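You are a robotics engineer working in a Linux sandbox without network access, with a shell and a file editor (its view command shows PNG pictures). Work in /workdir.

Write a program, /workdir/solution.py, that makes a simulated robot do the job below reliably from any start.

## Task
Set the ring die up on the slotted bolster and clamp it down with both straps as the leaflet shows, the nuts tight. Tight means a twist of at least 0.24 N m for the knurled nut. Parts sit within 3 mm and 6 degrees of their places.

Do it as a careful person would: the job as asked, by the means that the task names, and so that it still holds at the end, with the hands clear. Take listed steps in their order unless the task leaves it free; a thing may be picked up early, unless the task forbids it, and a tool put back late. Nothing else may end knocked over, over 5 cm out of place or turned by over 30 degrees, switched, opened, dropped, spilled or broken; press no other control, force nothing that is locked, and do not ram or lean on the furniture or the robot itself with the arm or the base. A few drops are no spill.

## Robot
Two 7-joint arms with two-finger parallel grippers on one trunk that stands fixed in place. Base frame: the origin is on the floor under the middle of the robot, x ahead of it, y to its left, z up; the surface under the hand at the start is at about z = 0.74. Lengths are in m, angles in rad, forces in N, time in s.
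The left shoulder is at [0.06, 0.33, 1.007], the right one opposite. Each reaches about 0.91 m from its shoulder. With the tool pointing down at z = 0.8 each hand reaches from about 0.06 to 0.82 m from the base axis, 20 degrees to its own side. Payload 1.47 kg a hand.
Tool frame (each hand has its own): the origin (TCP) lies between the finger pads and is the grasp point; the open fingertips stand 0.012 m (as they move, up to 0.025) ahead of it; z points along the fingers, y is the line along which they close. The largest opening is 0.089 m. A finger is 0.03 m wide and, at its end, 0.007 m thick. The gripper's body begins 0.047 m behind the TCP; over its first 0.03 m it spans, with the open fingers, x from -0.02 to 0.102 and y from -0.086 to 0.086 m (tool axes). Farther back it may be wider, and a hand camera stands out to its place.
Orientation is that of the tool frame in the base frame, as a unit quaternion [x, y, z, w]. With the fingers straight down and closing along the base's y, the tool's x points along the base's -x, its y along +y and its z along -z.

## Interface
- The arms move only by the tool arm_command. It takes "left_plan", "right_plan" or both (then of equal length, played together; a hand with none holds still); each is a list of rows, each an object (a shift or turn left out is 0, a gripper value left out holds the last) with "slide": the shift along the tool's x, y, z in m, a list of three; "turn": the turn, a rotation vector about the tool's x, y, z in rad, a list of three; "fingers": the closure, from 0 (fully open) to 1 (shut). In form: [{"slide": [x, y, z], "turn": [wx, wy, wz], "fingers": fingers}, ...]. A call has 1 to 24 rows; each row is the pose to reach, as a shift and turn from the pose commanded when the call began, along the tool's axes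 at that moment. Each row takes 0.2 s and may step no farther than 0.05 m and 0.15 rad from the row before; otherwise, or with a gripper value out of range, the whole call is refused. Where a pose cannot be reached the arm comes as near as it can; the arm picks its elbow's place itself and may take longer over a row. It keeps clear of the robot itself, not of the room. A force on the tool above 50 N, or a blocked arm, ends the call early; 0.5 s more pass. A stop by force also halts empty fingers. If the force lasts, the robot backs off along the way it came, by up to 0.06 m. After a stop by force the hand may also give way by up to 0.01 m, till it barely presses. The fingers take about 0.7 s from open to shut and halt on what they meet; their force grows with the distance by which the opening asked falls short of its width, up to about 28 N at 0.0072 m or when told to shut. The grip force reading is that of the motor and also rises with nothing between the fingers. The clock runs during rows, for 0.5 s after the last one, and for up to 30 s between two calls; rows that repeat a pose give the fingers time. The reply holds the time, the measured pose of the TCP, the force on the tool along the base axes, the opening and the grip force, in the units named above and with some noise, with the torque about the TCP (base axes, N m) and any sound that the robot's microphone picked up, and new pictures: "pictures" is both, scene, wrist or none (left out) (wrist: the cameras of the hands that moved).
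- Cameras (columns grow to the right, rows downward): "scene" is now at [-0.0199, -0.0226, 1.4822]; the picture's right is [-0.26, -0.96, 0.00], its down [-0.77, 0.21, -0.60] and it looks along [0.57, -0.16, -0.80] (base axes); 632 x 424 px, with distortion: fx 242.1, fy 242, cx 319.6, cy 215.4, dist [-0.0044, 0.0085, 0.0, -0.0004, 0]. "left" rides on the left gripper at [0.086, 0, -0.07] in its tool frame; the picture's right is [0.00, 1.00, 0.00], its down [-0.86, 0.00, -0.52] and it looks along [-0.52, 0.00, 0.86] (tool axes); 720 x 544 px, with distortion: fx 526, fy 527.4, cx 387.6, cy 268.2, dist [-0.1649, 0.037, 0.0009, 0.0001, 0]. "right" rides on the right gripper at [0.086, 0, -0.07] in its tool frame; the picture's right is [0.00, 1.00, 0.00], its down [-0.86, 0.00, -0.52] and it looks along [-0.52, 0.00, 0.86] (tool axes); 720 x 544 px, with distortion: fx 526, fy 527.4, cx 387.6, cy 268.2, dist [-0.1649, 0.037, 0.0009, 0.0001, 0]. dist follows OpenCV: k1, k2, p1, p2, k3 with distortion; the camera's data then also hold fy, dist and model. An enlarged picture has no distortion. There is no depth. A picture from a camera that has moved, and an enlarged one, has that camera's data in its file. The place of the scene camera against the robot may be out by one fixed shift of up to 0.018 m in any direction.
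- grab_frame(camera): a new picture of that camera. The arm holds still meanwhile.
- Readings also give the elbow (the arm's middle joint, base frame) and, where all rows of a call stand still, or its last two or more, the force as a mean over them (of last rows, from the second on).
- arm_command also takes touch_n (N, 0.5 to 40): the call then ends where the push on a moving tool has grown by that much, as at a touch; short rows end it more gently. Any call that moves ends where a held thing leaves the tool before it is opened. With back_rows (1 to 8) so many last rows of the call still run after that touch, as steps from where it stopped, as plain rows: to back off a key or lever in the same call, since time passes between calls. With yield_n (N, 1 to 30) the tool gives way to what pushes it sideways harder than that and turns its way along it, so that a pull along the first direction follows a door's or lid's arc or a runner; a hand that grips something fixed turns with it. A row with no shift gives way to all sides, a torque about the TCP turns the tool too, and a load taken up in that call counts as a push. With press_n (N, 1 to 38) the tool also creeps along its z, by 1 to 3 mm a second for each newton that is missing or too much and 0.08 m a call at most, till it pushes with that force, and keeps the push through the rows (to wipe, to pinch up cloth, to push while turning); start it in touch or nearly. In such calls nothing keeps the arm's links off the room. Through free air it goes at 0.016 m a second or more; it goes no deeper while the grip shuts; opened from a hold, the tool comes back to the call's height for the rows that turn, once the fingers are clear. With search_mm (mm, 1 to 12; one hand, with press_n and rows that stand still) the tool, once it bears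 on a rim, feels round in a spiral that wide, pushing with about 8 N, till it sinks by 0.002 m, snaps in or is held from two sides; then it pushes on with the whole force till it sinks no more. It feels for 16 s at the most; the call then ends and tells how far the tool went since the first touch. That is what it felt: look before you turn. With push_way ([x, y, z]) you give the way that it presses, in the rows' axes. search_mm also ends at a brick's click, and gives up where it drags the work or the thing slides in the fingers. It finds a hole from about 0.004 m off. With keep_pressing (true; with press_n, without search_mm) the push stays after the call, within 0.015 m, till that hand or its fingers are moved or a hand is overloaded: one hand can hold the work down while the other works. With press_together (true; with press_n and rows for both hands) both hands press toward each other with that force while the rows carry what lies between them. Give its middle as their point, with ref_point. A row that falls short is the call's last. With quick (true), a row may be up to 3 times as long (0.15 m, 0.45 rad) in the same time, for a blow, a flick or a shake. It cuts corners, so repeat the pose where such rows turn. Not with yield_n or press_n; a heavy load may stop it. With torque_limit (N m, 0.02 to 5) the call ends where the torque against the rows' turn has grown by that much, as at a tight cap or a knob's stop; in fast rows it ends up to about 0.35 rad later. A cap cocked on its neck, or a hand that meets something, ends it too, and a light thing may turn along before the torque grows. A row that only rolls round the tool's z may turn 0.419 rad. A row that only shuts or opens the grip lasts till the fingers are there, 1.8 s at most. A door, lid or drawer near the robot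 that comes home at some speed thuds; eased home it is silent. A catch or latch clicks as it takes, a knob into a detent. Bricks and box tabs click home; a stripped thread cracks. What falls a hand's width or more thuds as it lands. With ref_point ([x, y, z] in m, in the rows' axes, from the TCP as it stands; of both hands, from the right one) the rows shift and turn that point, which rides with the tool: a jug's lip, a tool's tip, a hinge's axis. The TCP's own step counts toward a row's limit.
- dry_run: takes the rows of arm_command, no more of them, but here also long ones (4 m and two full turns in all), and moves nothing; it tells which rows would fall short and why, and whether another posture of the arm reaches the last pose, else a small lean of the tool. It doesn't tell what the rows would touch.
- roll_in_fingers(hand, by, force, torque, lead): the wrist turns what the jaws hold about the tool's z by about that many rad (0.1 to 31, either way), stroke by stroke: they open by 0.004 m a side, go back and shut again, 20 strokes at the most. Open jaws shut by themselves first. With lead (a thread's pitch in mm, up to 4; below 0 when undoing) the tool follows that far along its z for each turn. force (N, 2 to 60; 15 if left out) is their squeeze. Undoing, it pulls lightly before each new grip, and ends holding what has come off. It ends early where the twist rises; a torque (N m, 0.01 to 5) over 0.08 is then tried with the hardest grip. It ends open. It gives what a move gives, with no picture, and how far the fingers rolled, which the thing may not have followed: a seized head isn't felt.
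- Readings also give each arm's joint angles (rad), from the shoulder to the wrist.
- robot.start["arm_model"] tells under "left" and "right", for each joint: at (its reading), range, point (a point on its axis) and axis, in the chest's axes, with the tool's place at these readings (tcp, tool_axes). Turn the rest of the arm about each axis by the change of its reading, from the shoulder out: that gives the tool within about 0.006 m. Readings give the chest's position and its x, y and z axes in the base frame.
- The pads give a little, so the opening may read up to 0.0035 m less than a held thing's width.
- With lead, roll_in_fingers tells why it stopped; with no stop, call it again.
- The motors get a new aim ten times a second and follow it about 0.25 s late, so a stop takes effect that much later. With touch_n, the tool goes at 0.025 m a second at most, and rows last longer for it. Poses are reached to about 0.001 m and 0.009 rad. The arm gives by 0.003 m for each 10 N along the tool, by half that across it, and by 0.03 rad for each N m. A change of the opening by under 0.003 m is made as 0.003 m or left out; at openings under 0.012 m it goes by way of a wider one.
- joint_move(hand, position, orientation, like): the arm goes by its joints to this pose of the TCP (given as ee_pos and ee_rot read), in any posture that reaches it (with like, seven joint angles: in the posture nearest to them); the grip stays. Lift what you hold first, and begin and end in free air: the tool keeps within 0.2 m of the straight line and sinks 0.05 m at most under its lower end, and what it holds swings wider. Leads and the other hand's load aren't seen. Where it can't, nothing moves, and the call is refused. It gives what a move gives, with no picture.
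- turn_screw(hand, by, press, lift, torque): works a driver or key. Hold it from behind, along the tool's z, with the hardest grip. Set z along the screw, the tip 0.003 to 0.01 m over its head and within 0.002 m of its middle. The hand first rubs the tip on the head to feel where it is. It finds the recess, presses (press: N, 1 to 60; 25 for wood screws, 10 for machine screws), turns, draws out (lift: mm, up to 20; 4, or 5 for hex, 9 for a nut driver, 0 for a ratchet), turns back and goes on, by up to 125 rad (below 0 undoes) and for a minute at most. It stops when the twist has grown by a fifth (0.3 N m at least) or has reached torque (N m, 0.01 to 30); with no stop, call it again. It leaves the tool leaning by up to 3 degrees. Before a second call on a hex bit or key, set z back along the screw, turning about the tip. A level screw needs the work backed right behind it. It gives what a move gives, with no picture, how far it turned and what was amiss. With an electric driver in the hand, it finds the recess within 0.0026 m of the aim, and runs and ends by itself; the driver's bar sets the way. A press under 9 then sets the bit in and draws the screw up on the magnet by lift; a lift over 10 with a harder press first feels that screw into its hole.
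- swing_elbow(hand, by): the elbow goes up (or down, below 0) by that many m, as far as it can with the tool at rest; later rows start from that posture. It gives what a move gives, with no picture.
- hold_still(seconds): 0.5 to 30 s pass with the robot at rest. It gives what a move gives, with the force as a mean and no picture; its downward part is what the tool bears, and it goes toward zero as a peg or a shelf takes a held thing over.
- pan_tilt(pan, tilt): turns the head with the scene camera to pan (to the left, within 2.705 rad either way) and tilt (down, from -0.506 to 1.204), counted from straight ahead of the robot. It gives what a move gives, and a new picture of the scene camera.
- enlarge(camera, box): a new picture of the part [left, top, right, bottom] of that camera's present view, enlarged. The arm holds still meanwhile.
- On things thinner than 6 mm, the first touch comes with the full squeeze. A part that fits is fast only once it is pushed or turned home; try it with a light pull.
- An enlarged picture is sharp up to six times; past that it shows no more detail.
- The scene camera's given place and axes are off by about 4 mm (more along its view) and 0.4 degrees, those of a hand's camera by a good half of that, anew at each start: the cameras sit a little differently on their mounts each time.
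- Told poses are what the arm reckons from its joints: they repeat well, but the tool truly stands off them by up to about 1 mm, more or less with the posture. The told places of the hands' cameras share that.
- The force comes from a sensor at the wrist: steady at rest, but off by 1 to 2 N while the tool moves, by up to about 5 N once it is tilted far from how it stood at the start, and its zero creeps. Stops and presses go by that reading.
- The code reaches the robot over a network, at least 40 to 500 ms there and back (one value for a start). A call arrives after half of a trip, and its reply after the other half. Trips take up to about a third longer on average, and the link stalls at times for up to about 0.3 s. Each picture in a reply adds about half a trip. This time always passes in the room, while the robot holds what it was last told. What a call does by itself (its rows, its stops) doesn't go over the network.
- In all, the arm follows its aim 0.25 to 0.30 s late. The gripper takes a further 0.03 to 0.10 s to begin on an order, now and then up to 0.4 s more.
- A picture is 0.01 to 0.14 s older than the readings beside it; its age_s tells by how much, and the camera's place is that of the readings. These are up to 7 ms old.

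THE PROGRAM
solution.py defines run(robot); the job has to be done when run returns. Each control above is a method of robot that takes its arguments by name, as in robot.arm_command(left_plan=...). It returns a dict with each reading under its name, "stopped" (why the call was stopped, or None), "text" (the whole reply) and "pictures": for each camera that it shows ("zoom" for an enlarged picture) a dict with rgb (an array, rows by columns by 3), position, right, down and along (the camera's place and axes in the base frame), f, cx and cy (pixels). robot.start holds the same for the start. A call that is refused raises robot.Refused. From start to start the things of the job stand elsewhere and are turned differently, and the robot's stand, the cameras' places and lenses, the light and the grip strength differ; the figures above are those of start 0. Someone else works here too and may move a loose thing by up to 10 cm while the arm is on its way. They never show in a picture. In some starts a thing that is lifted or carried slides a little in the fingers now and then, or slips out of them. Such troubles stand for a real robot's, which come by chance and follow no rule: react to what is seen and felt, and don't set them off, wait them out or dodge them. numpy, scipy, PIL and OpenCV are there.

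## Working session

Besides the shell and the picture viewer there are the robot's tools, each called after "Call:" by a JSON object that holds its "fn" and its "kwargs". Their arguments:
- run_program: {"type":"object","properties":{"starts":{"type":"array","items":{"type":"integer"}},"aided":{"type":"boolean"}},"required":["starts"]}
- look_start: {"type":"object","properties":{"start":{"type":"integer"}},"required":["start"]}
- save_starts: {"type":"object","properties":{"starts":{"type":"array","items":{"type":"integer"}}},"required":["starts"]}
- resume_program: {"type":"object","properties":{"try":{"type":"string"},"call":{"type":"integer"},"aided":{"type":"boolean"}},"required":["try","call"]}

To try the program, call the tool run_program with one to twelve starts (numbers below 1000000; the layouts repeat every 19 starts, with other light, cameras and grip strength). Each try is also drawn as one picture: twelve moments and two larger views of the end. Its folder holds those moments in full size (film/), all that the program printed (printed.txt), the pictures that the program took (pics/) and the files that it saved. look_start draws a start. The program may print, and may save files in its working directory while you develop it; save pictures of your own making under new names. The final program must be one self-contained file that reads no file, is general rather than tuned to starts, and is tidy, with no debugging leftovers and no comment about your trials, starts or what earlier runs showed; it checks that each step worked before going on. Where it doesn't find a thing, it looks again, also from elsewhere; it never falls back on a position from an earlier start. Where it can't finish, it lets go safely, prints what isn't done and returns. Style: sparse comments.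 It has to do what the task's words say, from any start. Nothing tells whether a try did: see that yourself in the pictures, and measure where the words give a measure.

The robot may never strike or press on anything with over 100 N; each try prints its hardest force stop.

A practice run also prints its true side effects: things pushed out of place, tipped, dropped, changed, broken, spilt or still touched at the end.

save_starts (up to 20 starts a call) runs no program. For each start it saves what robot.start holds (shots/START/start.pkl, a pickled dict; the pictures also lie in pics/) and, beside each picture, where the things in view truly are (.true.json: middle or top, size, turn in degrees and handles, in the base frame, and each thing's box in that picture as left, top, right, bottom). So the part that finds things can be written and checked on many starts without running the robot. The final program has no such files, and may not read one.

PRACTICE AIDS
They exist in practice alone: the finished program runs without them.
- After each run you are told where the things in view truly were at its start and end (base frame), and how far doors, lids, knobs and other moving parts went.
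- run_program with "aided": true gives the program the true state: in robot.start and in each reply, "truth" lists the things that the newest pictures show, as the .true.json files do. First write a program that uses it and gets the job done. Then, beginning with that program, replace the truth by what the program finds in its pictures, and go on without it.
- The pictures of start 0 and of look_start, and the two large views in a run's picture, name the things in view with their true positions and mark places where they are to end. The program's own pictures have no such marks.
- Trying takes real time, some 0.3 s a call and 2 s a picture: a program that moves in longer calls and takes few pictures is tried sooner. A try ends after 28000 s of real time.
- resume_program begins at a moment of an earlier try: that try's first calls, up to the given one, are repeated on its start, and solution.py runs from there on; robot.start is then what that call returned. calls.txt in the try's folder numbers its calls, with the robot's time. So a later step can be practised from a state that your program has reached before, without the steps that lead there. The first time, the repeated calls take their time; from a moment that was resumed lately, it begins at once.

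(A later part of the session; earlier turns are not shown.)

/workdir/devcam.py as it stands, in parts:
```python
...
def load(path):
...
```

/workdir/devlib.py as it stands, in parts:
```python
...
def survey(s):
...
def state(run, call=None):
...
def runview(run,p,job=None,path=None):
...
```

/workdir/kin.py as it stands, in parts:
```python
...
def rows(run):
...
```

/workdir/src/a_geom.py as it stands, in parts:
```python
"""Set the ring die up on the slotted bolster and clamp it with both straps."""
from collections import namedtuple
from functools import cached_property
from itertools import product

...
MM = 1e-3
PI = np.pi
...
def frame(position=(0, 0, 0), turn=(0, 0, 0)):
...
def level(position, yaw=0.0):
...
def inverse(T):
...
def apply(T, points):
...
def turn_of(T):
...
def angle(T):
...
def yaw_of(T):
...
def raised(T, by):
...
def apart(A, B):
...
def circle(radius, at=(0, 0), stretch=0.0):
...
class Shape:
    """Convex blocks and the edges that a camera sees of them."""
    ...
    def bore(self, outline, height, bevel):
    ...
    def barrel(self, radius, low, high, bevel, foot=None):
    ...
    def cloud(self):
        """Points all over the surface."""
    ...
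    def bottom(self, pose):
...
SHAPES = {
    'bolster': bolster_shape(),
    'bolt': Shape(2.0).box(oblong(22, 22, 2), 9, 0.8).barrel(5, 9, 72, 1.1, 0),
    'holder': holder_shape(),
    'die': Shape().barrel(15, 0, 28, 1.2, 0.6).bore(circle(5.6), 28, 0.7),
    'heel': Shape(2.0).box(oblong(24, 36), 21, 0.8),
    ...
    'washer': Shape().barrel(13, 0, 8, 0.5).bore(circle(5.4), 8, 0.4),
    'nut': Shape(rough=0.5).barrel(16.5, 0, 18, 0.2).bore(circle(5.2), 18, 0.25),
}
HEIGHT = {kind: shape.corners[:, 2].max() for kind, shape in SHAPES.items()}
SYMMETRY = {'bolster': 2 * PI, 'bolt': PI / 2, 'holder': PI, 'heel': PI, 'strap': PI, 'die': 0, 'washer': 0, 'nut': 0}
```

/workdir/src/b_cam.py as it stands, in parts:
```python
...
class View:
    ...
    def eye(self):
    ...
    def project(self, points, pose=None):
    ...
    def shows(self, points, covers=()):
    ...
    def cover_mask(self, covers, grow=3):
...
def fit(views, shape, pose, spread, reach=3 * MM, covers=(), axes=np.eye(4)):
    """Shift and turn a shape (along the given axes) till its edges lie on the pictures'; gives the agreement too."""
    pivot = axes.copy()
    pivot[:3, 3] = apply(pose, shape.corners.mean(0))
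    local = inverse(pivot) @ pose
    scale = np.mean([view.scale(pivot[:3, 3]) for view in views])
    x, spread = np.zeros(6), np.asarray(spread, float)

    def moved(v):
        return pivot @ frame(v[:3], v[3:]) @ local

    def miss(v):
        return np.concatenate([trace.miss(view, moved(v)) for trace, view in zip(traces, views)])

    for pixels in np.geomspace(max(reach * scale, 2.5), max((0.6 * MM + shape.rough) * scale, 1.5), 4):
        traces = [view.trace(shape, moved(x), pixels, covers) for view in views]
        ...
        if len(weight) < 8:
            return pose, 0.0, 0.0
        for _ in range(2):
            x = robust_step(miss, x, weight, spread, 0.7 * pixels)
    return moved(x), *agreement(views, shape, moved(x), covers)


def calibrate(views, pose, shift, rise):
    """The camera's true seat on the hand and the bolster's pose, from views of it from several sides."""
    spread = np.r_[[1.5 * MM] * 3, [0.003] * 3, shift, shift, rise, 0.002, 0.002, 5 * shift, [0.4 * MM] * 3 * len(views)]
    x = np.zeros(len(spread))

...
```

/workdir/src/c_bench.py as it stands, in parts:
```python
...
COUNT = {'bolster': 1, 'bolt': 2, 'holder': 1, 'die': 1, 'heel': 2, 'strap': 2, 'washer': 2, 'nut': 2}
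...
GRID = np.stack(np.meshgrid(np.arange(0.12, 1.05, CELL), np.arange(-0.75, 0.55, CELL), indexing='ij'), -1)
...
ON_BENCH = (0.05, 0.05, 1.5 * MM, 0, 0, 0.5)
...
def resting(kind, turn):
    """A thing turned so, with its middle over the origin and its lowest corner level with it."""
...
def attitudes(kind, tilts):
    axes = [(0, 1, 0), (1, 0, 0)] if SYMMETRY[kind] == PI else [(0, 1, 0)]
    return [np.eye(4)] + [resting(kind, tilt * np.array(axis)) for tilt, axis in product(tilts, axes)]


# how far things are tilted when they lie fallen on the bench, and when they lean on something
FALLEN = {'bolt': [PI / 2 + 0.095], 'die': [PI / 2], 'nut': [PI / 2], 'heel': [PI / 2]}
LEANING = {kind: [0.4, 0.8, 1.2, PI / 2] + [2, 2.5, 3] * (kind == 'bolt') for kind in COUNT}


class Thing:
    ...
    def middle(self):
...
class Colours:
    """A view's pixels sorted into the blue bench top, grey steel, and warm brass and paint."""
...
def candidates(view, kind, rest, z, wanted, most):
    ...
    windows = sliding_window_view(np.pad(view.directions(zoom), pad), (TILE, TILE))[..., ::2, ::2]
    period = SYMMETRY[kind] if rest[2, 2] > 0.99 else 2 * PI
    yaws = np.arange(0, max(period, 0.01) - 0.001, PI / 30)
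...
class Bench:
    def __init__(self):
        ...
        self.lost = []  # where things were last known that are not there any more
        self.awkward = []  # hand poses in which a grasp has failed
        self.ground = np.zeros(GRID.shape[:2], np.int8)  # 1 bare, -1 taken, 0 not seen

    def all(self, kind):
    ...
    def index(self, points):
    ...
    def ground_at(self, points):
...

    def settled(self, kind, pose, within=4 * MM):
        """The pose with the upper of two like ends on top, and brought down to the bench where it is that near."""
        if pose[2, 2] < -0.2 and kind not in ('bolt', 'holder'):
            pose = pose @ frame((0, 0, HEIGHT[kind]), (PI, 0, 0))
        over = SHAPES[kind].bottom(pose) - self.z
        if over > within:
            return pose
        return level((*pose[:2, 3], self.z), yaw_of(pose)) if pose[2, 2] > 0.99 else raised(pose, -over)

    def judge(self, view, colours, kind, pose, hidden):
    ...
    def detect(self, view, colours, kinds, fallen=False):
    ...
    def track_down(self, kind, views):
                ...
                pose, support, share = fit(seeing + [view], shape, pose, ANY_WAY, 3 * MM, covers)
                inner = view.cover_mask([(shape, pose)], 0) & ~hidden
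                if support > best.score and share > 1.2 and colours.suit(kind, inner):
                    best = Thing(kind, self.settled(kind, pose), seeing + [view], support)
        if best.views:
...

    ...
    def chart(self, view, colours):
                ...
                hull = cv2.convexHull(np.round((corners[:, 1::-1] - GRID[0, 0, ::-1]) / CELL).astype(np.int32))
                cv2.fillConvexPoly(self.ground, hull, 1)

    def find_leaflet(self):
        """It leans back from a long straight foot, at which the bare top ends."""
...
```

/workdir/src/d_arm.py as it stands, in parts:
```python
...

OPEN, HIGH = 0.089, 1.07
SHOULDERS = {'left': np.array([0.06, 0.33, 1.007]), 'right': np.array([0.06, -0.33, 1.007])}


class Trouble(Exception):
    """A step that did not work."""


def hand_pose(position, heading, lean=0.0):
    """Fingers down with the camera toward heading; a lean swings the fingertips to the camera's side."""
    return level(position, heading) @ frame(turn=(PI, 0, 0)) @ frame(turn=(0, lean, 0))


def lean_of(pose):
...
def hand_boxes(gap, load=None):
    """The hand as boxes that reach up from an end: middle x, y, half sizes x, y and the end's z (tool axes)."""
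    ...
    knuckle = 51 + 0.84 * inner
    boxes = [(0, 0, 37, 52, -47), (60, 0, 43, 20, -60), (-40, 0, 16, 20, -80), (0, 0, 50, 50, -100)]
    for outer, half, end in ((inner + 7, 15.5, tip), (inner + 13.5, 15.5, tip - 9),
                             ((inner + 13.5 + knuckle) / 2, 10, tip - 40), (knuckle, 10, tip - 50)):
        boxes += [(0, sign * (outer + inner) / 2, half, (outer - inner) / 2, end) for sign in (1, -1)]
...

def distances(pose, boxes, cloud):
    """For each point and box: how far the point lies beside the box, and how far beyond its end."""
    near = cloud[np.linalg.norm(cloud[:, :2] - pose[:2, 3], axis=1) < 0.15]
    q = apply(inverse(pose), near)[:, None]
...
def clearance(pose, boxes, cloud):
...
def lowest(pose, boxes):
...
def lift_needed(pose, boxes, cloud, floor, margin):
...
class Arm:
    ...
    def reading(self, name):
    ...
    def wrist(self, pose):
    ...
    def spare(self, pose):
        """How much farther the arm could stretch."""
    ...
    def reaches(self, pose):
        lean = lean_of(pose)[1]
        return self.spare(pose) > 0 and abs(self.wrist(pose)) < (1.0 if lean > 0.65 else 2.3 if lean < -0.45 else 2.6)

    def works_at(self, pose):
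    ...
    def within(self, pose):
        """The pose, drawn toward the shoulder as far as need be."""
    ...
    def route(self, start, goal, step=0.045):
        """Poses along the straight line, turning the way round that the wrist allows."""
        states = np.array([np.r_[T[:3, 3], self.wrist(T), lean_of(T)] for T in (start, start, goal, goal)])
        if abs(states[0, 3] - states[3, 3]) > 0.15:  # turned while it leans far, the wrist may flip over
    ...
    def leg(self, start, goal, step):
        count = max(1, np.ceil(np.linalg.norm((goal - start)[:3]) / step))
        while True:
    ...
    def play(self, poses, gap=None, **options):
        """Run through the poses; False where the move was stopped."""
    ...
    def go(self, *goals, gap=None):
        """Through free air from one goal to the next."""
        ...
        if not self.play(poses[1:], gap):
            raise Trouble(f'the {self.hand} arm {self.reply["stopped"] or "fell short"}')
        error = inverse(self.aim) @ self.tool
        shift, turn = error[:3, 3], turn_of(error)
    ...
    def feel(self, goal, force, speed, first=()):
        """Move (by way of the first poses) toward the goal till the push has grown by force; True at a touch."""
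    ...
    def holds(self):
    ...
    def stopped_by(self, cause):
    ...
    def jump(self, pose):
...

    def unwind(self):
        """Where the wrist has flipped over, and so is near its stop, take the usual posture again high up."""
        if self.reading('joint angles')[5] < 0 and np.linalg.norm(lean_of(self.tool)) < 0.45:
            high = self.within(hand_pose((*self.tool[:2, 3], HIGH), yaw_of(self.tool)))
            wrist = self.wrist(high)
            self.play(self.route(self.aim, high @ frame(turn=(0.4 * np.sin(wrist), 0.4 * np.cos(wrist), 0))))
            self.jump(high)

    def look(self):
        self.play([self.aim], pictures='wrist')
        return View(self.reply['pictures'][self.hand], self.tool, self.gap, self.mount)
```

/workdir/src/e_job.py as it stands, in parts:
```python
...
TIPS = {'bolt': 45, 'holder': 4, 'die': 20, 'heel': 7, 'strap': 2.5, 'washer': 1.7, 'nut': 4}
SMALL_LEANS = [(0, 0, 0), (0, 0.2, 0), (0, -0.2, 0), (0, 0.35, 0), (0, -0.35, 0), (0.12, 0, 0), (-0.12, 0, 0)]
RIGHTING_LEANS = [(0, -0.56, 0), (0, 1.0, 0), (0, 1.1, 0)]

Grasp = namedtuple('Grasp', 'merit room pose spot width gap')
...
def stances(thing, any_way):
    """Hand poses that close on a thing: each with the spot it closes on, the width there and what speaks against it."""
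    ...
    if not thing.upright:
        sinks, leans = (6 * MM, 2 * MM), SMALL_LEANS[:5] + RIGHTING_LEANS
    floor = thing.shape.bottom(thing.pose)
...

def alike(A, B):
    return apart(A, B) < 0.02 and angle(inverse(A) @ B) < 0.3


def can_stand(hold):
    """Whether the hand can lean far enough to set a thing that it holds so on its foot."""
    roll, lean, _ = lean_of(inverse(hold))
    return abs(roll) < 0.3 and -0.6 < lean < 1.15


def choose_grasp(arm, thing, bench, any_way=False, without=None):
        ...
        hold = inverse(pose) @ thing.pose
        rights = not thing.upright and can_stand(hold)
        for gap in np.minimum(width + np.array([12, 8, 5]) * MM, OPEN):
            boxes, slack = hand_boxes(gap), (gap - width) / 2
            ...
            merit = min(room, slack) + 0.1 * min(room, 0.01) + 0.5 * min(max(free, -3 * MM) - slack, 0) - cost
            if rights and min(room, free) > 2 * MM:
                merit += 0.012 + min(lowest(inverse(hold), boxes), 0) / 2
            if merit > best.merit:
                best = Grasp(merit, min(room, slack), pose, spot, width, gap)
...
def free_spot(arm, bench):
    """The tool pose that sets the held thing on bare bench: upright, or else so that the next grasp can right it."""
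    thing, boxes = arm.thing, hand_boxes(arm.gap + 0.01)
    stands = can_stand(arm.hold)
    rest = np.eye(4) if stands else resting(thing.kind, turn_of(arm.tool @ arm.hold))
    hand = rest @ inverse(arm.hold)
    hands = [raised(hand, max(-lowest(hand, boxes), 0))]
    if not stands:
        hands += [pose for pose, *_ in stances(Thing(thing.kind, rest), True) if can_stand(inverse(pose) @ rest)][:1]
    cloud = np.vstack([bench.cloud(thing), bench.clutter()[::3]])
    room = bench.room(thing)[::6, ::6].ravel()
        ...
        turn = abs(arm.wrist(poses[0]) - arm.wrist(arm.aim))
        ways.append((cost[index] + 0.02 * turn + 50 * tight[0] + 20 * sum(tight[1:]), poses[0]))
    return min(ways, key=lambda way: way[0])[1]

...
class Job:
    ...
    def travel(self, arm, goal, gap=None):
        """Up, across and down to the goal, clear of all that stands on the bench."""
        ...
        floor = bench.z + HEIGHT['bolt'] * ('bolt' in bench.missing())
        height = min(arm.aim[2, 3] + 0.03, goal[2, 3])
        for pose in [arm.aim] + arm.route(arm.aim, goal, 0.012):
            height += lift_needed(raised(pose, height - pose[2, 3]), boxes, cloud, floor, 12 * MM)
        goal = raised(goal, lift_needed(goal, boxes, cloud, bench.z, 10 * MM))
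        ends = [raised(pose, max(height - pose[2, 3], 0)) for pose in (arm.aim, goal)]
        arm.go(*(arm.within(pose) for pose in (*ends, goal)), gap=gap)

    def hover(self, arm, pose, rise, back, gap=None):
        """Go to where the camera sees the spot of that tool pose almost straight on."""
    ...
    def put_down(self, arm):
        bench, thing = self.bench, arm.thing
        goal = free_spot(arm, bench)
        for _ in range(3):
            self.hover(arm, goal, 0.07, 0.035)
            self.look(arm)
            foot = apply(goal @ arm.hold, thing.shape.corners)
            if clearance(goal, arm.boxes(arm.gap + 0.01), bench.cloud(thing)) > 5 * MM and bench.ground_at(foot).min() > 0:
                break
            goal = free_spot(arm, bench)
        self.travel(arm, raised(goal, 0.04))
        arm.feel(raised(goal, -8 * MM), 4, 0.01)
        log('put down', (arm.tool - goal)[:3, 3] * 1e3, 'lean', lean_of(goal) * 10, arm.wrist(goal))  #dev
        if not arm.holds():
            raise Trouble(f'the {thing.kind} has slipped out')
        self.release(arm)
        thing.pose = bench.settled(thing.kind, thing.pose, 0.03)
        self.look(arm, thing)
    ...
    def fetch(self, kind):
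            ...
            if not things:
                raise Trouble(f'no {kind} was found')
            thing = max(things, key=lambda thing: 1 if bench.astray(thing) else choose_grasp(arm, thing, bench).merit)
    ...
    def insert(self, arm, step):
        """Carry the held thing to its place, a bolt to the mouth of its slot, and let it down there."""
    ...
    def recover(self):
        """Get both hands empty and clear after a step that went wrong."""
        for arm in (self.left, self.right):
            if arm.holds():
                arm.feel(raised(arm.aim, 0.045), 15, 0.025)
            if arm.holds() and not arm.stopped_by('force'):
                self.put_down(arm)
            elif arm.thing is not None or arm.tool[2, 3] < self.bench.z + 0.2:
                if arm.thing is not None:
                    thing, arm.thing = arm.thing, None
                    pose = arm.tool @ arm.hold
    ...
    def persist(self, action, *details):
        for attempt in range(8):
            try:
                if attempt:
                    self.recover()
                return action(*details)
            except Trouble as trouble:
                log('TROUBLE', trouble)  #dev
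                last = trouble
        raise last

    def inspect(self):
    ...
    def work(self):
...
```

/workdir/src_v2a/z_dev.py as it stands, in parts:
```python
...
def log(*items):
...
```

```bash
cd /workdir && grep -E "^(3[0-6][0-9]) " runs/026_start10/log.txt | grep -v stroke | cut -c1-130 | head -24; echo; grep -E "stroke" runs/020_start10/log.txt | tail -22 | cut -c1-90
```

```text
301 p81  sits washer [-0.3  1.3  0. ] [0. 0. 0.] 0.94
303 p82 see nut [-0.4 -1.2  0. ]  0.84
306 p82 grip nut room 6.00 gap 34.00 lean [0. 0. 0.] -0.40
307 p83  in hand [0.8 0.2] -0.43 0.76 34.00
308 p83 DROP nut 3 13
308 p83 TROUBLE the right arm the held thing left the tool
308 p83 lost nut [508.   61.2 789.3]
312 p84 found nut [509.6  37.2 748.8] [ 0.  0. 10.] 0.62
314 p85 see nut [ 0.2 -0.5  0. ]  0.89
317 p85 grip nut room 6.00 gap 33.10 lean [0. 0. 0.] -0.43
318 p86  in hand [0.9 0.1] -0.21 0.82 33.10
320 p87  in hand [ 0.1 -0.3] -0.21 0.73 33.10
320 p87  guide [71.9  9.9  8. ] 0.76
322 p87  down [-0.3 -0.2  8.3] [0. 0.] [-0.2  0.1  0.3] 33.10
361 p87  again True [-0.1 -0.2 -0.3]
364 p88  sits nut [-0.8  1.   0. ] [0. 0. 0.] 0.82
366 p89 see nut [-1.1 -1.7  0. ]  0.79
369 p89 grip nut room 0.75 gap 33.60 lean [0. 0. 0.] -0.78

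385 p90  stroke 2.18 37.28 False False 0.02 [-0.3  0.7  0.1] 33.10
390 p90  stroke 5.83 37.28 True True -0.03 [-2.2  1.1  0.2] 33.10
395 p90  stroke 9.48 37.28 True True -0.03 [-3.3  0.7  1. ] 32.90
400 p90  stroke 13.13 37.28 True True -0.04 [-1.8  2.  -0.1] 32.90
405 p90  stroke 16.78 37.28 True True -0.03 [-2.6  0.7  0.6] 33.10
410 p90  stroke 20.44 37.28 True True -0.03 [-2.7  1.   0.4] 33.10
415 p90  stroke 24.08 37.28 True True -0.01 [-2.1  1.7  0.5] 33.10
420 p90  stroke 27.74 37.28 True True -0.04 [-2.5  1.9  0.2] 33.10
425 p90  stroke 31.38 37.28 True True -0.03 [-2.1  1.4  0.4] 32.90
429 p90  stroke 33.86 37.28 True False -0.04 [-3.1 -1.   1.7] 33.10
444 p94  stroke 0.26 37.28 False True -0.02 [-0.1  0.6  0.5] 33.60
448 p94  stroke 5.06 37.28 False True -0.04 [-1.4 -1.5  1. ] 32.90
452 p94  stroke 9.86 37.28 False True -0.03 [-0.3  0.1  0.2] 33.10
456 p94  stroke 14.66 37.28 False True -0.01 [-0.3 -0.5  0.5] 33.60
460 p94  stroke 19.47 37.28 False True -0.03 [-0.8 -0.5  0.1] 33.60
464 p94  stroke 24.27 37.28 False True -0.02 [-1.3 -1.1  1. ] 34.00
468 p94  stroke 29.07 37.28 False True -0.03 [-1.2 -0.6  0.4] 34.00
472 p94  stroke 33.87 37.28 False True -0.01 [0.3 0.4 0.3] 33.60
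476 p94  stroke 34.29 37.28 False True -0.04 [ 0.3 -1.   2.7] 33.10
481 p94  stroke 37.67 37.28 True True -0.07 [-3.1 -4.   2.7] 32.90
485 p94  stroke 38.37 37.28 True False 0.32 [-2.5  2.5  0. ] 32.90
```

```bash
cd /workdir && export OMP_NUM_THREADS=1 OPENBLAS_NUM_THREADS=1 && cat > /tmp/collar.py <<'E'
import sys; sys.path.insert(0,'/workdir')
from devlib import *
run='026_start10'
job=state(run,366)
cases=[(89,(0.508,0.035)),(92,(0.504,0.039)),(96,(0.607,-0.048)),(97,(0.607,-0.047)),(91,(0.504,0.039)),(84,(0.508,0.035))]
V=[(runview(run,p,job),xy) for p,xy in cases]
for r in (9,10,11,12):
    out=[]
    for h in (3,4,5,6,7,8):
        sh=Shape(rough=0.3).barrel(16.5,h,18,0.2).barrel(r,0,h,0,0.2).bore(circle(5.2),18,0.25)
        s=[]
        for v,xy in V[:4]:
            pose=frame((*xy,0.74+0.018),(PI,0,0))
            s.append(fit([v],sh,pose,ON_BENCH,3*MM)[1])
        out.append(np.mean(s))
    print(r,np.round(out,2))
ims=[]
for v,xy in V[:4]:
    c=v.project(np.array([*xy,0.75])).astype(int)
    im=cv2.copyMakeBorder(v.rgb,80,80,80,80,cv2.BORDER_CONSTANT)[c[1]:c[1]+160,c[0]:c[0]+160]
    ims.append(cv2.resize(im,None,fx=2,fy=2,interpolation=cv2.INTER_CUBIC))
cv2.imwrite('dbg/a.png',np.hstack(ims)[...,::-1])
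E
python3 /tmp/collar.py
```

```text
9 [0.7  0.76 0.77 0.78 0.75 0.73]
10 [0.81 0.86 0.89 0.9  0.87 0.81]
11 [0.82 0.84 0.86 0.87 0.83 0.77]
12 [0.71 0.74 0.73 0.75 0.71 0.68]
```

View /workdir/dbg/a.png

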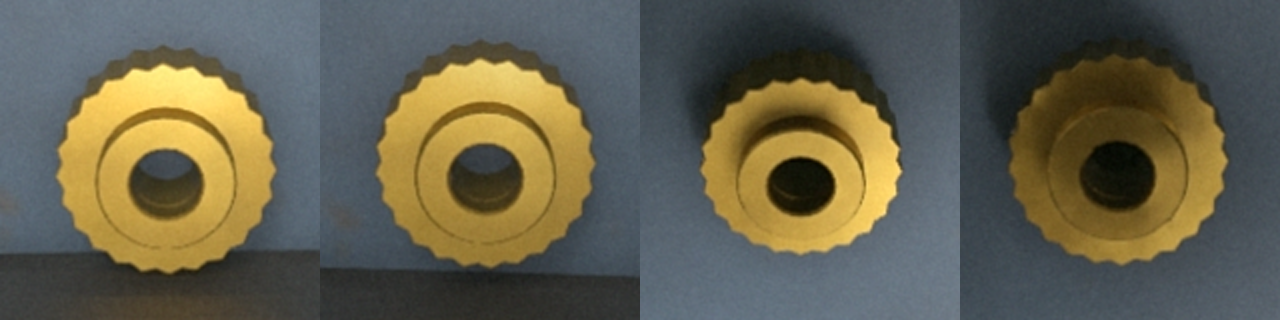

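```bash
cd /workdir && python3 - <<'E'
import json,glob,collections,numpy as np
seen=collections.defaultdict(list)
for s in range(19):
    d=sorted(glob.glob(f'/workdir/runs/00[567]_start{s}'))[0]
    for t in json.load(open(d+'/truth.json')):
        if 'centre' in t and 'size' in t: seen[t['name']].append((s,t['centre'],t['size']))
for n,v in seen.items():
    C=np.array([c for _,c,_ in v]); S=np.array([z for *_,z in v])
    print(n,len(v),'x',C[:,0].min(),C[:,0].max(),'y',C[:,1].min(),C[:,1].max(),'z',C[:,2].min(),C[:,2].max(),'size',S.max(0))
E
cat > /tmp/q3.py <<'E'
import sys; sys.path.insert(0,'/workdir')
from kin import *
import glob,os
for d in sorted(glob.glob('/workdir/runs/02[3-6]_*')):
    run=os.path.basename(d)
    R=[r for r in rows(run) if r[1]=='right']
    if not R: continue
    Q=np.array([r[2] for r in R]); print(run,len(Q),'|q3| pct 50/90/max',np.round(np.percentile(abs(Q[:,2]),[50,90,100]),2),'first>0.75',next((r[0] for r in R if abs(r[2][2])>0.75),None),'q6 min',Q[:,5].min(),'|q5| max',abs(Q[:,4]).max())
E
python3 /tmp/q3.py
```

```text
die holder 19 x 0.312 0.551 y -0.45 0.094 z 0.749 0.749 size [0.084 0.056 0.018]
ring die 19 x 0.309 0.746 y -0.453 0.059 z 0.754 0.754 size [0.03  0.03  0.028]
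tee bolt 38 x 0.273 0.815 y -0.53 0.223 z 0.776 0.776 size [0.022 0.022 0.072]
heel block 38 x 0.243 0.731 y -0.493 0.156 z 0.75 0.75 size [0.024 0.036 0.021]
clamp strap 38 x 0.296 0.72 y -0.558 0.186 z 0.746 0.746 size [0.084 0.03  0.012]
thick washer 38 x 0.3 0.702 y -0.499 0.207 z 0.744 0.744 size [0.026 0.026 0.008]
knurled nut 38 x 0.292 0.707 y -0.543 0.208 z 0.749 0.749 size [0.034 0.034 0.018]
slotted bolster 19 x 0.439 0.589 y -0.21 -0.11 z 0.76 0.76 size [0.252 0.11  0.04 ]
clip carton 19 x 0.318 0.468 y 0.17 0.27 z 0.749 0.749 size [0.062 0.036 0.018]
tag carton 19 x 0.428 0.578 y 0.17 0.27 z 0.749 0.749 size [0.062 0.036 0.018]
leaflet 19 x 0.699 0.897 y -0.289 0.012 z 0.873 0.873 size [0.42  0.193 0.265]
ear defenders 1 x 0.1 0.1 y -0.85 -0.85 z 1.001 1.001 size [0.126 0.191 0.082]
brown mailer 17 x 0.361 0.512 y 0.44 0.54 z 0.741 0.741 size [0.196 0.118 0.003]
024_start0 2 |q3| pct 50/90/max [0.32 0.54 0.6 ] first>0.75 None q6 min -1.58 |q5| max 2.59
025_start0 30 |q3| pct 50/90/max [0.11 0.16 0.6 ] first>0.75 None q6 min -1.22 |q5| max 2.77
026_start0 273 |q3| pct 50/90/max [0.8  1.61 2.28] first>0.75 23 q6 min -0.93 |q5| max 1.98
026_start10 622 |q3| pct 50/90/max [0.2  0.39 2.14] first>0.75 42 q6 min -1.11 |q5| max 3.05
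026_start13 97 |q3| pct 50/90/max [0.22 0.34 0.53] first>0.75 None q6 min -0.92 |q5| max 2.37
026_start17 344 |q3| pct 50/90/max [0.78 1.71 1.93] first>0.75 148 q6 min 0.37 |q5| max 1.97
026_start18 433 |q3| pct 50/90/max [0.22 0.47 1.17] first>0.75 279 q6 min -0.42 |q5| max 1.73
026_start2 309 |q3| pct 50/90/max [0.6  1.54 1.92] first>0.75 166 q6 min 0.57 |q5| max 1.13
026_start3 359 |q3| pct 50/90/max [0.43 2.27 2.59] first>0.75 89 q6 min -1.62 |q5| max 1.8
026_start9 64 |q3| pct 50/90/max [0.99 1.95 2.09] first>0.75 15 q6 min 0.06 |q5| max 0.78
```

```bash
cd /workdir && cp -r src src_v2b && python3 - <<'E'
import re
def sub(path, old, new, count=1):
    s=open(path).read()
    assert s.count(old)>=1, (path, old)
    assert count!=1 or s.count(old)==1, (path, old, s.count(old))
    open(path,'w').write(s.replace(old,new))
A,B,C,D,E=('src/'+f for f in ('a_geom.py','b_cam.py','c_bench.py','d_arm.py','e_job.py'))
sub(A,"from collections import namedtuple\n","from collections import namedtuple\nfrom contextlib import suppress\n")
sub(A,"Shape(rough=0.5).barrel(16.5, 0, 18, 0.2).bore","Shape(rough=0.5).barrel(10.3, 0, 6, 0, 0.2).barrel(16.5, 6, 18, 0.2).bore")

sub(C,"""FALLEN = {'bolt': [PI / 2 + 0.095], 'die': [PI / 2], 'nut': [PI / 2], 'heel': [PI / 2]}
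LEANING = {kind: [0.4, 0.8, 1.2, PI / 2] + [2, 2.5, 3] * (kind == 'bolt') for kind in COUNT}
""","""FALLEN = {'bolt': [PI / 2 + 0.095], 'die': [PI / 2], 'nut': [PI / 2, PI], 'heel': [PI / 2], 'holder': [PI]}
UNLIKE_ENDS = ('bolt', 'holder', 'nut')
LEANING = {kind: [0.4, 0.8, 1.2, PI / 2] + [2, 2.5, PI] * (kind in UNLIKE_ENDS) for kind in COUNT}
""")
sub(C,"""    return [np.eye(4)] + [resting(kind, tilt * np.array(axis)) for tilt, axis in product(tilts, axes)]
""","""    turns = [tilt * np.array(axis) for tilt in tilts for axis in axes[:1 if tilt == PI else 2]]
    return [np.eye(4)] + [resting(kind, turn) for turn in turns]
""")
sub(C,"period = SYMMETRY[kind] if rest[2, 2] > 0.99 else 2 * PI","period = SYMMETRY[kind] if abs(rest[2, 2]) > 0.99 else 2 * PI")
sub(C,"""        self.awkward = []  # hand poses in which a grasp has failed
        self.ground = np.zeros(GRID.shape[:2], np.int8)  # 1 bare, -1 taken, 0 not seen
""","""        self.awkward = []  # hand poses that have failed
        self.ground = np.zeros(GRID.shape[:2], np.int8)  # 1 bare, -1 taken, 0 not seen
        self.once_bare = self.ground > 0
""")
sub(C,'''    def settled(self, kind, pose, within=4 * MM):
        """The pose with the upper of two like ends on top, and brought down to the bench where it is that near."""
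        if pose[2, 2] < -0.2 and kind not in ('bolt', 'holder'):
            pose = pose @ frame((0, 0, HEIGHT[kind]), (PI, 0, 0))
        over = SHAPES[kind].bottom(pose) - self.z
        if over > within:
            return pose
        return level((*pose[:2, 3], self.z), yaw_of(pose)) if pose[2, 2] > 0.99 else raised(pose, -over)
''','''    def settled(self, kind, pose, within=4 * MM, tips=0.14):
        """The pose with the upper of two like ends on top, and brought down to the bench where it is that near."""
        if pose[2, 2] < -0.2 and kind not in UNLIKE_ENDS:
            pose = pose @ frame((0, 0, HEIGHT[kind]), (PI, 0, 0))
        over = SHAPES[kind].bottom(pose) - self.z
        if over > within:
            return pose
        return level((*pose[:2, 3], self.z), yaw_of(pose)) if pose[2, 2] > np.cos(tips) else raised(pose, -over)
''')
sub(C,"""                inner = view.cover_mask([(shape, pose)], 0) & ~hidden
                if support""","""                inner = view.cover_mask([(shape, pose)], 0) & ~hidden
                support -= 0.2 * (1 - self.once_bare[self.index(apply(pose, shape.cloud))].mean())
                if support""")
sub(C,"""                cv2.fillConvexPoly(self.ground, hull, 1)
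""","""                cv2.fillConvexPoly(self.ground, hull, 1)
        self.once_bare |= self.ground > 0
""")

sub(D,'''class Trouble(Exception):
    """A step that did not work."""
''','''class Trouble(Exception):
    """A step that did not work."""
    weight = 1


class GraveTrouble(Trouble):
    """One that is not worth many more tries."""
    weight = 4
''')
sub(D,"""    boxes = [(0, 0, 37, 52, -47), (60, 0, 43, 20, -60), (-40, 0, 16, 20, -80), (0, 0, 50, 50, -100)]
""","""    boxes = [(0, 0, 37, 52, -47), (60, 0, 43, 20, -60), (-40, 0, 16, 20, -80),
             (0, 0, 50, 50, -100), (0, 0, 75, 75, -190)]
""")
sub(D,"cloud[:, :2] - pose[:2, 3], axis=1) < 0.15]","cloud[:, :2] - apply(pose, (0, 0, -0.13))[:2], axis=1) < 0.17]")
sub(D,"""        lean = lean_of(pose)[1]
        return self.spare(pose) > 0 and abs(self.wrist(pose)) < (1.0 if lean > 0.65 else 2.3 if lean < -0.45 else 2.6)
""","""        lean, wrist = lean_of(pose)[1], abs(self.wrist(pose))
        # A far lean away from the shoulder would pass the wrist's dead point and swing the elbow out.
        if abs(lean) > FAR_LEAN and not (1.2 * (lean > 0) <= wrist < 2.2 and abs(apply(pose, (0, 0, -0.25))[1]) < 0.5):
            return False
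        return self.spare(pose) > 0 and wrist < 2.6
""")
sub(D,"OPEN, HIGH = 0.089, 1.07\n","OPEN, HIGH, FAR_LEAN = 0.089, 1.07, 0.45\n")
s=open(D).read()
a,b=s.index("        states = np.array([np.r_[T[:3, 3], self.wrist(T), lean_of(T)] for T in (start, start"),s.index("        count = max(1, np.ceil(np.linalg.norm((goal - start)")
s=s[:a]+"        start, goal = (np.r_[T[:3, 3], self.wrist(T), lean_of(T)] for T in (start, goal))\n"+s[b:]
a,b=s.index("    def unwind(self):"),s.index("    def look(self):")
s=s[:a]+'''    def unwind(self):
        """Where the wrist has flipped over or the upper arm has wound round, take the usual posture again high up."""
        joints = self.reading('joint angles')
        flipped, wound = joints[5] < 0, abs(joints[2]) > 0.75 and self.thing is None
        if (flipped or wound) and np.linalg.norm(lean_of(self.tool)) < FAR_LEAN:
            high = self.within(hand_pose((*self.tool[:2, 3], HIGH), yaw_of(self.tool)))
            outward = 0.4 * flipped * np.array([np.sin(self.wrist(high)), np.cos(self.wrist(high)), 0])
            self.play(self.route(self.aim, high @ frame(turn=outward)))
            with suppress(Trouble):
                self.jump(high)

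'''+s[b:]
open(D,'w').write(s)
sub(D,"""            raise Trouble(f'the {self.hand} arm {self.reply["stopped"] or "fell short"}')
""","""            knocked = self.stopped_by('force') or self.stopped_by('block')
            raise (GraveTrouble if knocked else Trouble)(f'the {self.hand} arm {self.reply["stopped"] or "fell short"}')
""")

sub(E,"RIGHTING_LEANS = [(0, -0.56, 0), (0, 1.0, 0), (0, 1.1, 0)]\n","TIPS_BACK = 0.42  # the tilt from which all but a bolt tip back onto their feet\n")
sub(E,"SMALL_LEANS[:5] + RIGHTING_LEANS","LEANS[:5] + [(0, -0.56, 0)]")
sub(E,"SMALL_LEANS","LEANS",0)
sub(E,'''def alike(A, B):
    return apart(A, B) < 0.02 and angle(inverse(A) @ B) < 0.3


def can_stand(hold):
    """Whether the hand can lean far enough to set a thing that it holds so on its foot."""
    roll, lean, _ = lean_of(inverse(hold))
    return abs(roll) < 0.3 and -0.6 < lean < 1.15
''','''def alike(A, B, roughly=1):
    return apart(A, B) < 0.02 * roughly and angle(inverse(A) @ B) < 0.3 * roughly


def righted(kind, hold):
    """How the hand can set down a thing held so: on its foot or nearly, or from upside down on its side; else None."""
    x, y, z = hold[:3, 2]
    lean = np.arctan2(x, -z)
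    tilt = PI / 2 if lean > 2.2 else np.clip(lean - 0.6, 0, TIPS_BACK * (kind != 'bolt'))
    if abs(y) < 0.3 and -0.6 < lean - tilt < 1.13:
        return resting(kind, -tilt * hold[1, :3])
''')
sub(E,"        rights = not thing.upright and can_stand(hold)\n","        rest = None if thing.upright else righted(thing.kind, hold)\n")
sub(E,"""            if rights and min(room, free) > 2 * MM:
                merit += 0.012 + min(lowest(inverse(hold), boxes), 0) / 2
""","""            if rest is not None and min(room, free) > 2 * MM:
                down = rest @ inverse(hold)
                merit += 0.03 + min(lowest(down, boxes), 0) / 2 - 0.012 * abs(lean_of(down)[1])
""")
sub(E,'''    """The tool pose that sets the held thing on bare bench: upright, or else so that the next grasp can right it."""
    thing, boxes = arm.thing, hand_boxes(arm.gap + 0.01)
    stands = can_stand(arm.hold)
    rest = np.eye(4) if stands else resting(thing.kind, turn_of(arm.tool @ arm.hold))
    hand = rest @ inverse(arm.hold)
    hands = [raised(hand, max(-lowest(hand, boxes), 0))]
    if not stands:
        hands += [pose for pose, *_ in stances(Thing(thing.kind, rest), True) if can_stand(inverse(pose) @ rest)][:1]
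''','''    """The tool pose that sets the held thing on bare bench: righted, or else so that the next grasp can right it."""
    kind, thing, boxes = arm.thing.kind, arm.thing, hand_boxes(arm.gap + 0.01)
    if (rest := righted(kind, arm.hold)) is None:
        rest = resting(kind, turn_of(thing.pose))
    stands = rest[2, 2] > 0.9
    hand = rest @ inverse(arm.hold)
    hands = [raised(hand, max(-lowest(hand, boxes), 0))]
    if not stands:
        nexts = [pose for pose, *_ in stances(Thing(kind, rest), True) if righted(kind, inverse(pose) @ rest) is not None]
        hands += sorted(nexts, key=lambda pose: lean_of(pose)[1])[:1]
''')
sub(E,"""        ways.append((cost[index] + 0.02 * turn + 50 * tight[0] + 20 * sum(tight[1:]), poses[0]))
""","""        failed = sum(alike(poses[0], other, 3) for other in bench.awkward)
        ways.append((cost[index] + 0.02 * turn + 0.3 * failed + 50 * tight[0] + 20 * sum(tight[1:]), poses[0]))
""")
sub(E,"""        height = min(arm.aim[2, 3] + 0.03, goal[2, 3])
        for pose in [arm.aim] + arm.route(arm.aim, goal, 0.012):
            height += lift_needed(raised(pose, height - pose[2, 3]), boxes, cloud, floor, 12 * MM)
        goal = raised(goal, lift_needed(goal, boxes, cloud, bench.z, 10 * MM))
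        ends = [raised(pose, max(height - pose[2, 3], 0)) for pose in (arm.aim, goal)]
        arm.go(*(arm.within(pose) for pose in (*ends, goal)), gap=gap)
""","""        way, height = [arm.aim, goal], min(arm.aim[2, 3] + 0.03, goal[2, 3])
        if max(abs(lean_of(pose)[1]) for pose in way) > FAR_LEAN and abs(arm.wrist(goal) - arm.wrist(arm.aim)) > 0.3:
            way[1:1] = [hand_pose(pose[:3, 3], yaw_of(pose)) for pose in way]
        for pose in way[:1] + [pose for a, b in zip(way, way[1:]) for pose in arm.route(a, b, 0.012)]:
            height += lift_needed(raised(pose, height - pose[2, 3]), boxes, cloud, floor, 12 * MM)
        way[-1] = raised(goal, lift_needed(goal, boxes, cloud, bench.z, 10 * MM))
        way = [raised(pose, max(height - pose[2, 3], 0)) for pose in way] + way[-1:]
        arm.go(*(arm.within(pose) for pose in way), gap=gap)
""")
sub(E,"""        goal = free_spot(arm, bench)
        for _ in range(3):
            self.hover(arm, goal, 0.07, 0.035)
            self.look(arm)
            foot = apply(goal @ arm.hold, thing.shape.corners)
            if clearance(goal, arm.boxes(arm.gap + 0.01), bench.cloud(thing)) > 5 * MM and bench.ground_at(foot).min() > 0:
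                break
            goal = free_spot(arm, bench)
        self.travel(arm, raised(goal, 0.04))
""","""        goal = free_spot(arm, bench)
        try:
            for _ in range(3):
                self.hover(arm, goal, 0.07, 0.035)
                self.look(arm)
                bare = bench.ground_at(apply(goal @ arm.hold, thing.shape.corners)).min() > 0
                if bare and clearance(goal, arm.boxes(arm.gap + 0.01), bench.cloud(thing)) > 5 * MM:
                    break
                goal = free_spot(arm, bench)
            self.travel(arm, raised(goal, 0.04))
        except Trouble:
            bench.awkward.append(goal)
            raise
""")
sub(E,"bench.settled(thing.kind, thing.pose, 0.03)","bench.settled(thing.kind, thing.pose, 0.03, TIPS_BACK + 0.1)")
sub(E,"raise Trouble(f'no {kind} was found')","raise GraveTrouble(f'no {kind} was found')")
sub(E,"""            if arm.holds():
                arm.feel(raised(arm.aim, 0.045), 15, 0.025)
            if arm.holds() and not arm.stopped_by('force'):
                self.put_down(arm)
            elif arm.thing is not None or arm.tool[2, 3] < self.bench.z + 0.2:
                if arm.thing is not None:
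""","""            for _ in range(2):
                if arm.holds() and not arm.feel(raised(arm.aim, 0.045), 15, 0.025):
                    with suppress(Trouble):
                        self.put_down(arm)
            if arm.holds():
                arm.feel(raised(arm.aim, self.bench.z - arm.aim[2, 3]), 4, 0.02)
            if arm.thing is not None or arm.tool[2, 3] < self.bench.z + 0.2:
                if arm.thing is not None:
""")
sub(E,"""        for attempt in range(8):
            try:
                if attempt:
                    self.recover()
                return action(*details)
            except Trouble as trouble:
                log('TROUBLE', trouble)  #dev
                last = trouble
        raise last
""","""        tries = 0
        while True:
            try:
                if tries:
                    self.recover()
                return action(*details)
            except Trouble as trouble:
                log('TROUBLE', trouble)  #dev
                if (tries := tries + trouble.weight) >= 8:
                    raise
""")
E
./build.sh && grep -h -o "stopped in row.*" runs/02*/trace.txt | sed 's/[0-9.]\+/N/g' | sort | uniq -c | sort -rn | cut -c1-260 | head; grep -h -c "" runs/026_start9/trace.txt;  grep -h -E "force|block" runs/026_start9/log.txt | cut -c1-250 | head -3
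```

```text
1694 solution.py
    572 stopped in row N (right hand): the force on the tool changed by as much as was asked; the commanded pose now lies on the row's line, as far along as the tool got []
     59 stopped in row N (right hand): the torque grew by the amount asked; the commanded pose is now the measured one []
     15 stopped in row N (right hand): the arm was blocked; the commanded pose is now the measured one []
     13 stopped in row N (left hand): the force on the tool changed by as much as was asked; the commanded pose now lies on the row's line, as far along as the tool got []
      9 stopped in row N (right hand): the arm was blocked (forearm on something outside); the commanded pose is now the measured one []
      7 stopped in row N (right hand): the force on the tool passed its limit at N N (the readings are from after the stop); the commanded pose is now the measured one []
      6 stopped in row N (right hand): the held thing left the tool; the commanded pose is now the measured one []
      2 stopped in row N (right hand): the held thing left the tool; the commanded pose is now the measured one [('heard', 'thud')]
      1 stopped in row N (left hand): the held thing left the tool; the commanded pose is now the measured one []
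65
37 p10 TROUBLE the right arm stopped in row 22 (right hand): the arm was blocked; the commanded pose is now the measured one
39 p10 TROUBLE the right arm stopped in row 4 (right hand): the arm was blocked; the commanded pose is now the measured one
41 p10 TROUBLE the right arm stopped in row 3 (right hand): the arm was blocked (forearm on something outside); the commanded pose is now the measured one
```

```bash
cd /workdir && export OMP_NUM_THREADS=1 OPENBLAS_NUM_THREADS=1 && nproc && cat /tmp/reg.py | head -40 && time python3 /tmp/reg.py all 2>&1 | tail -22
```

```text
1
import sys; sys.path.insert(0,'/workdir')
from devlib import *
from multiprocessing import Pool
class R: start={'stopped':None,'right_ee_pos':[.5,0,1],'right_ee_rot':[0,1,0,0],'right_finger_gap':.089,'left_ee_pos':[.5,0,1],'left_ee_rot':[0,1,0,0],'left_finger_gap':.089}
def one(s):
    views,parts,truth=survey(s)
    b=Bench(); b.take_in(views[:4] if len(sys.argv)<2 else views)
    err=[min([apart(t.pose,p) for k,p in parts if k==t.kind] or [9]) for t in b.things]
    arm=Arm(R,'right')
    rooms=[(t.kind,round(choose_grasp(arm,t,b).room*1e3,1),round(choose_grasp(arm,t,b,True).room*1e3,1)) for t in b.things if t.loose]
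    return s,len(views),b.missing(),round(max(err)*1e3,1),[round(t.score,2) for t in b.all('bolt')],len(b.boards),[r for r in rooms if r[1]<=2]
with Pool(6) as p:
    for r in p.imap(one,range(19)): print(re.sub(r'np.float64\(([^)]*)\)',r'\1',str(r)))
(0, 9, [], 2.5, [0.8, 0.78], 1, [('heel', -1.2, 2.5), ('bolt', -1000.0, 6.0)])
(1, 9, [], 4.8, [0.79, 0.74], 1, [])
(2, 7, [], 5.3, [0.76, 0.63], 1, [('strap', -1000.0, 6.0), ('bolt', -1000.0, -1000.0)])
(3, 7, [], 4.4, [0.72, 0.7], 1, [])
(4, 7, [], 2.0, [0.76, 0.71], 1, [])
(5, 7, ['bolt'], 3.2, [0.64], 1, [('nut', -1000.0, 5.8), ('nut', -1000.0, 5.7)])
(6, 7, [], 4.0, [0.82, 0.75], 1, [('heel', -1000.0, -1000.0)])
(7, 7, ['heel'], 2.2, [0.72, 0.71], 1, [])
(8, 7, [], 3.2, [0.74, 0.66], 1, [])
(9, 7, [], 7.7, [0.75, 0.57], 1, [('nut', -1000.0, 6.0), ('heel', -1000.0, -1000.0), ('die', -1000.0, 6.0)])
(10, 7, [], 3.2, [0.79, 0.71], 1, [('strap', -1000.0, -0.6), ('bolt', -1000.0, -1000.0)])
(11, 7, [], 2.6, [0.73, 0.71], 1, [])
(12, 7, [], 4.5, [0.82, 0.74], 1, [('washer', -1000.0, 6.0)])
(13, 7, [], 2.8, [0.69, 0.68], 1, [('heel', -4.7, 6.0)])
(14, 7, [], 3.1, [0.7, 0.69], 1, [('strap', -1000.0, 6.0), ('heel', -1000.0, 6.0)])
(15, 7, ['heel'], 4.0, [0.78, 0.72], 1, [])
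(16, 7, [], 3.2, [0.8, 0.69], 1, [])
(17, 7, [], 6.7, [0.81, 0.78], 1, [])
(18, 7, [], 3.1, [0.7, 0.54], 1, [('strap', -1000.0, 2.5), ('holder', -1.3, 6.0), ('bolt', -1000.0, 6.0)])
real	3m9.053s
user	6m1.445s
sys	0m2.250s
```

```bash
cd /workdir && export OMP_NUM_THREADS=1 OPENBLAS_NUM_THREADS=1 && cat > /tmp/flip.py <<'E'
import sys; sys.path.insert(0,'/workdir')
from devlib import *
from multiprocessing import Pool
def scores(b,v,kind,xy):
    found=[t for t in b.detect(v,Colours(v,b.blue),[kind],True) if np.linalg.norm(t.middle[:2]-xy)<0.012]
    g=lambda f:round(max([t.score for t in found if f(t.pose[2,2])] or [0]),2)
    return g(lambda z:z>0.9),g(lambda z:abs(z)<0.9),g(lambda z:z<-0.9)
def one(s):
    views,parts,truth=survey(s); out=[]
    b=Bench(); b.blue=np.median([Colours(v,None).blue for v in views])
    for v in views[:4]:
        for kind,pose in parts:
            if kind in ('nut','holder') and v.shows(apply(pose,SHAPES[kind].corners)).all():
                out.append((kind,*scores(b,v,kind,pose[:2,3])))
    return out
with Pool(4) as p: R=sum(p.map(one,range(0,19,2)),[])
for kind in ('nut','holder'):
    S=np.array([r[1:] for r in R if r[0]==kind]); S=S[S.max(1)>0.5]
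    print(kind,len(S),'mean',S.mean(0).round(2),'closest calls',S[np.argsort(S[:,0]-S[:,1:].max(1))[:5]].tolist())
run='026_start10'; job=state(run,366); b=Bench(); b.z=job.bench.z; b.blue=job.bench.blue
for p,xy in [(84,(0.508,0.035)),(89,(0.508,0.035)),(91,(0.504,0.039)),(92,(0.504,0.039)),(96,(0.607,-0.048)),(97,(0.607,-0.047)),(100,(.59,.038)),(101,(.59,.038)),(82,(.512,.083))]:
    print(p,np.array(scores(b,runview(run,p,job),'nut',xy)))
E
time python3 /tmp/flip.py
```

```text
nut 35 mean [0.86 0.39 0.51] closest calls [[0.83, 0.63, 0.55], [0.82, 0.47, 0.62], [0.73, 0.46, 0.5], [0.7, 0.45, 0.39], [0.91, 0.65, 0.56]]
holder 17 mean [0.84 0.   0.78] closest calls [[0.84, 0.0, 0.8], [0.8, 0.0, 0.76], [0.62, 0.0, 0.57], [0.63, 0.0, 0.58], [0.91, 0.0, 0.85]]
84 [0.44 0.23 0.52]
89 [0.49 0.08 0.56]
91 [0.56 0.26 0.63]
92 [0.5  0.11 0.67]
96 [0.77 0.49 0.9 ]
97 [0.8  0.37 0.91]
100 [0.92 0.43 0.5 ]
101 [0.92 0.24 0.57]
82 [0.97 0.   0.59]
real	0m24.152s
user	0m43.063s
sys	0m0.798s
```

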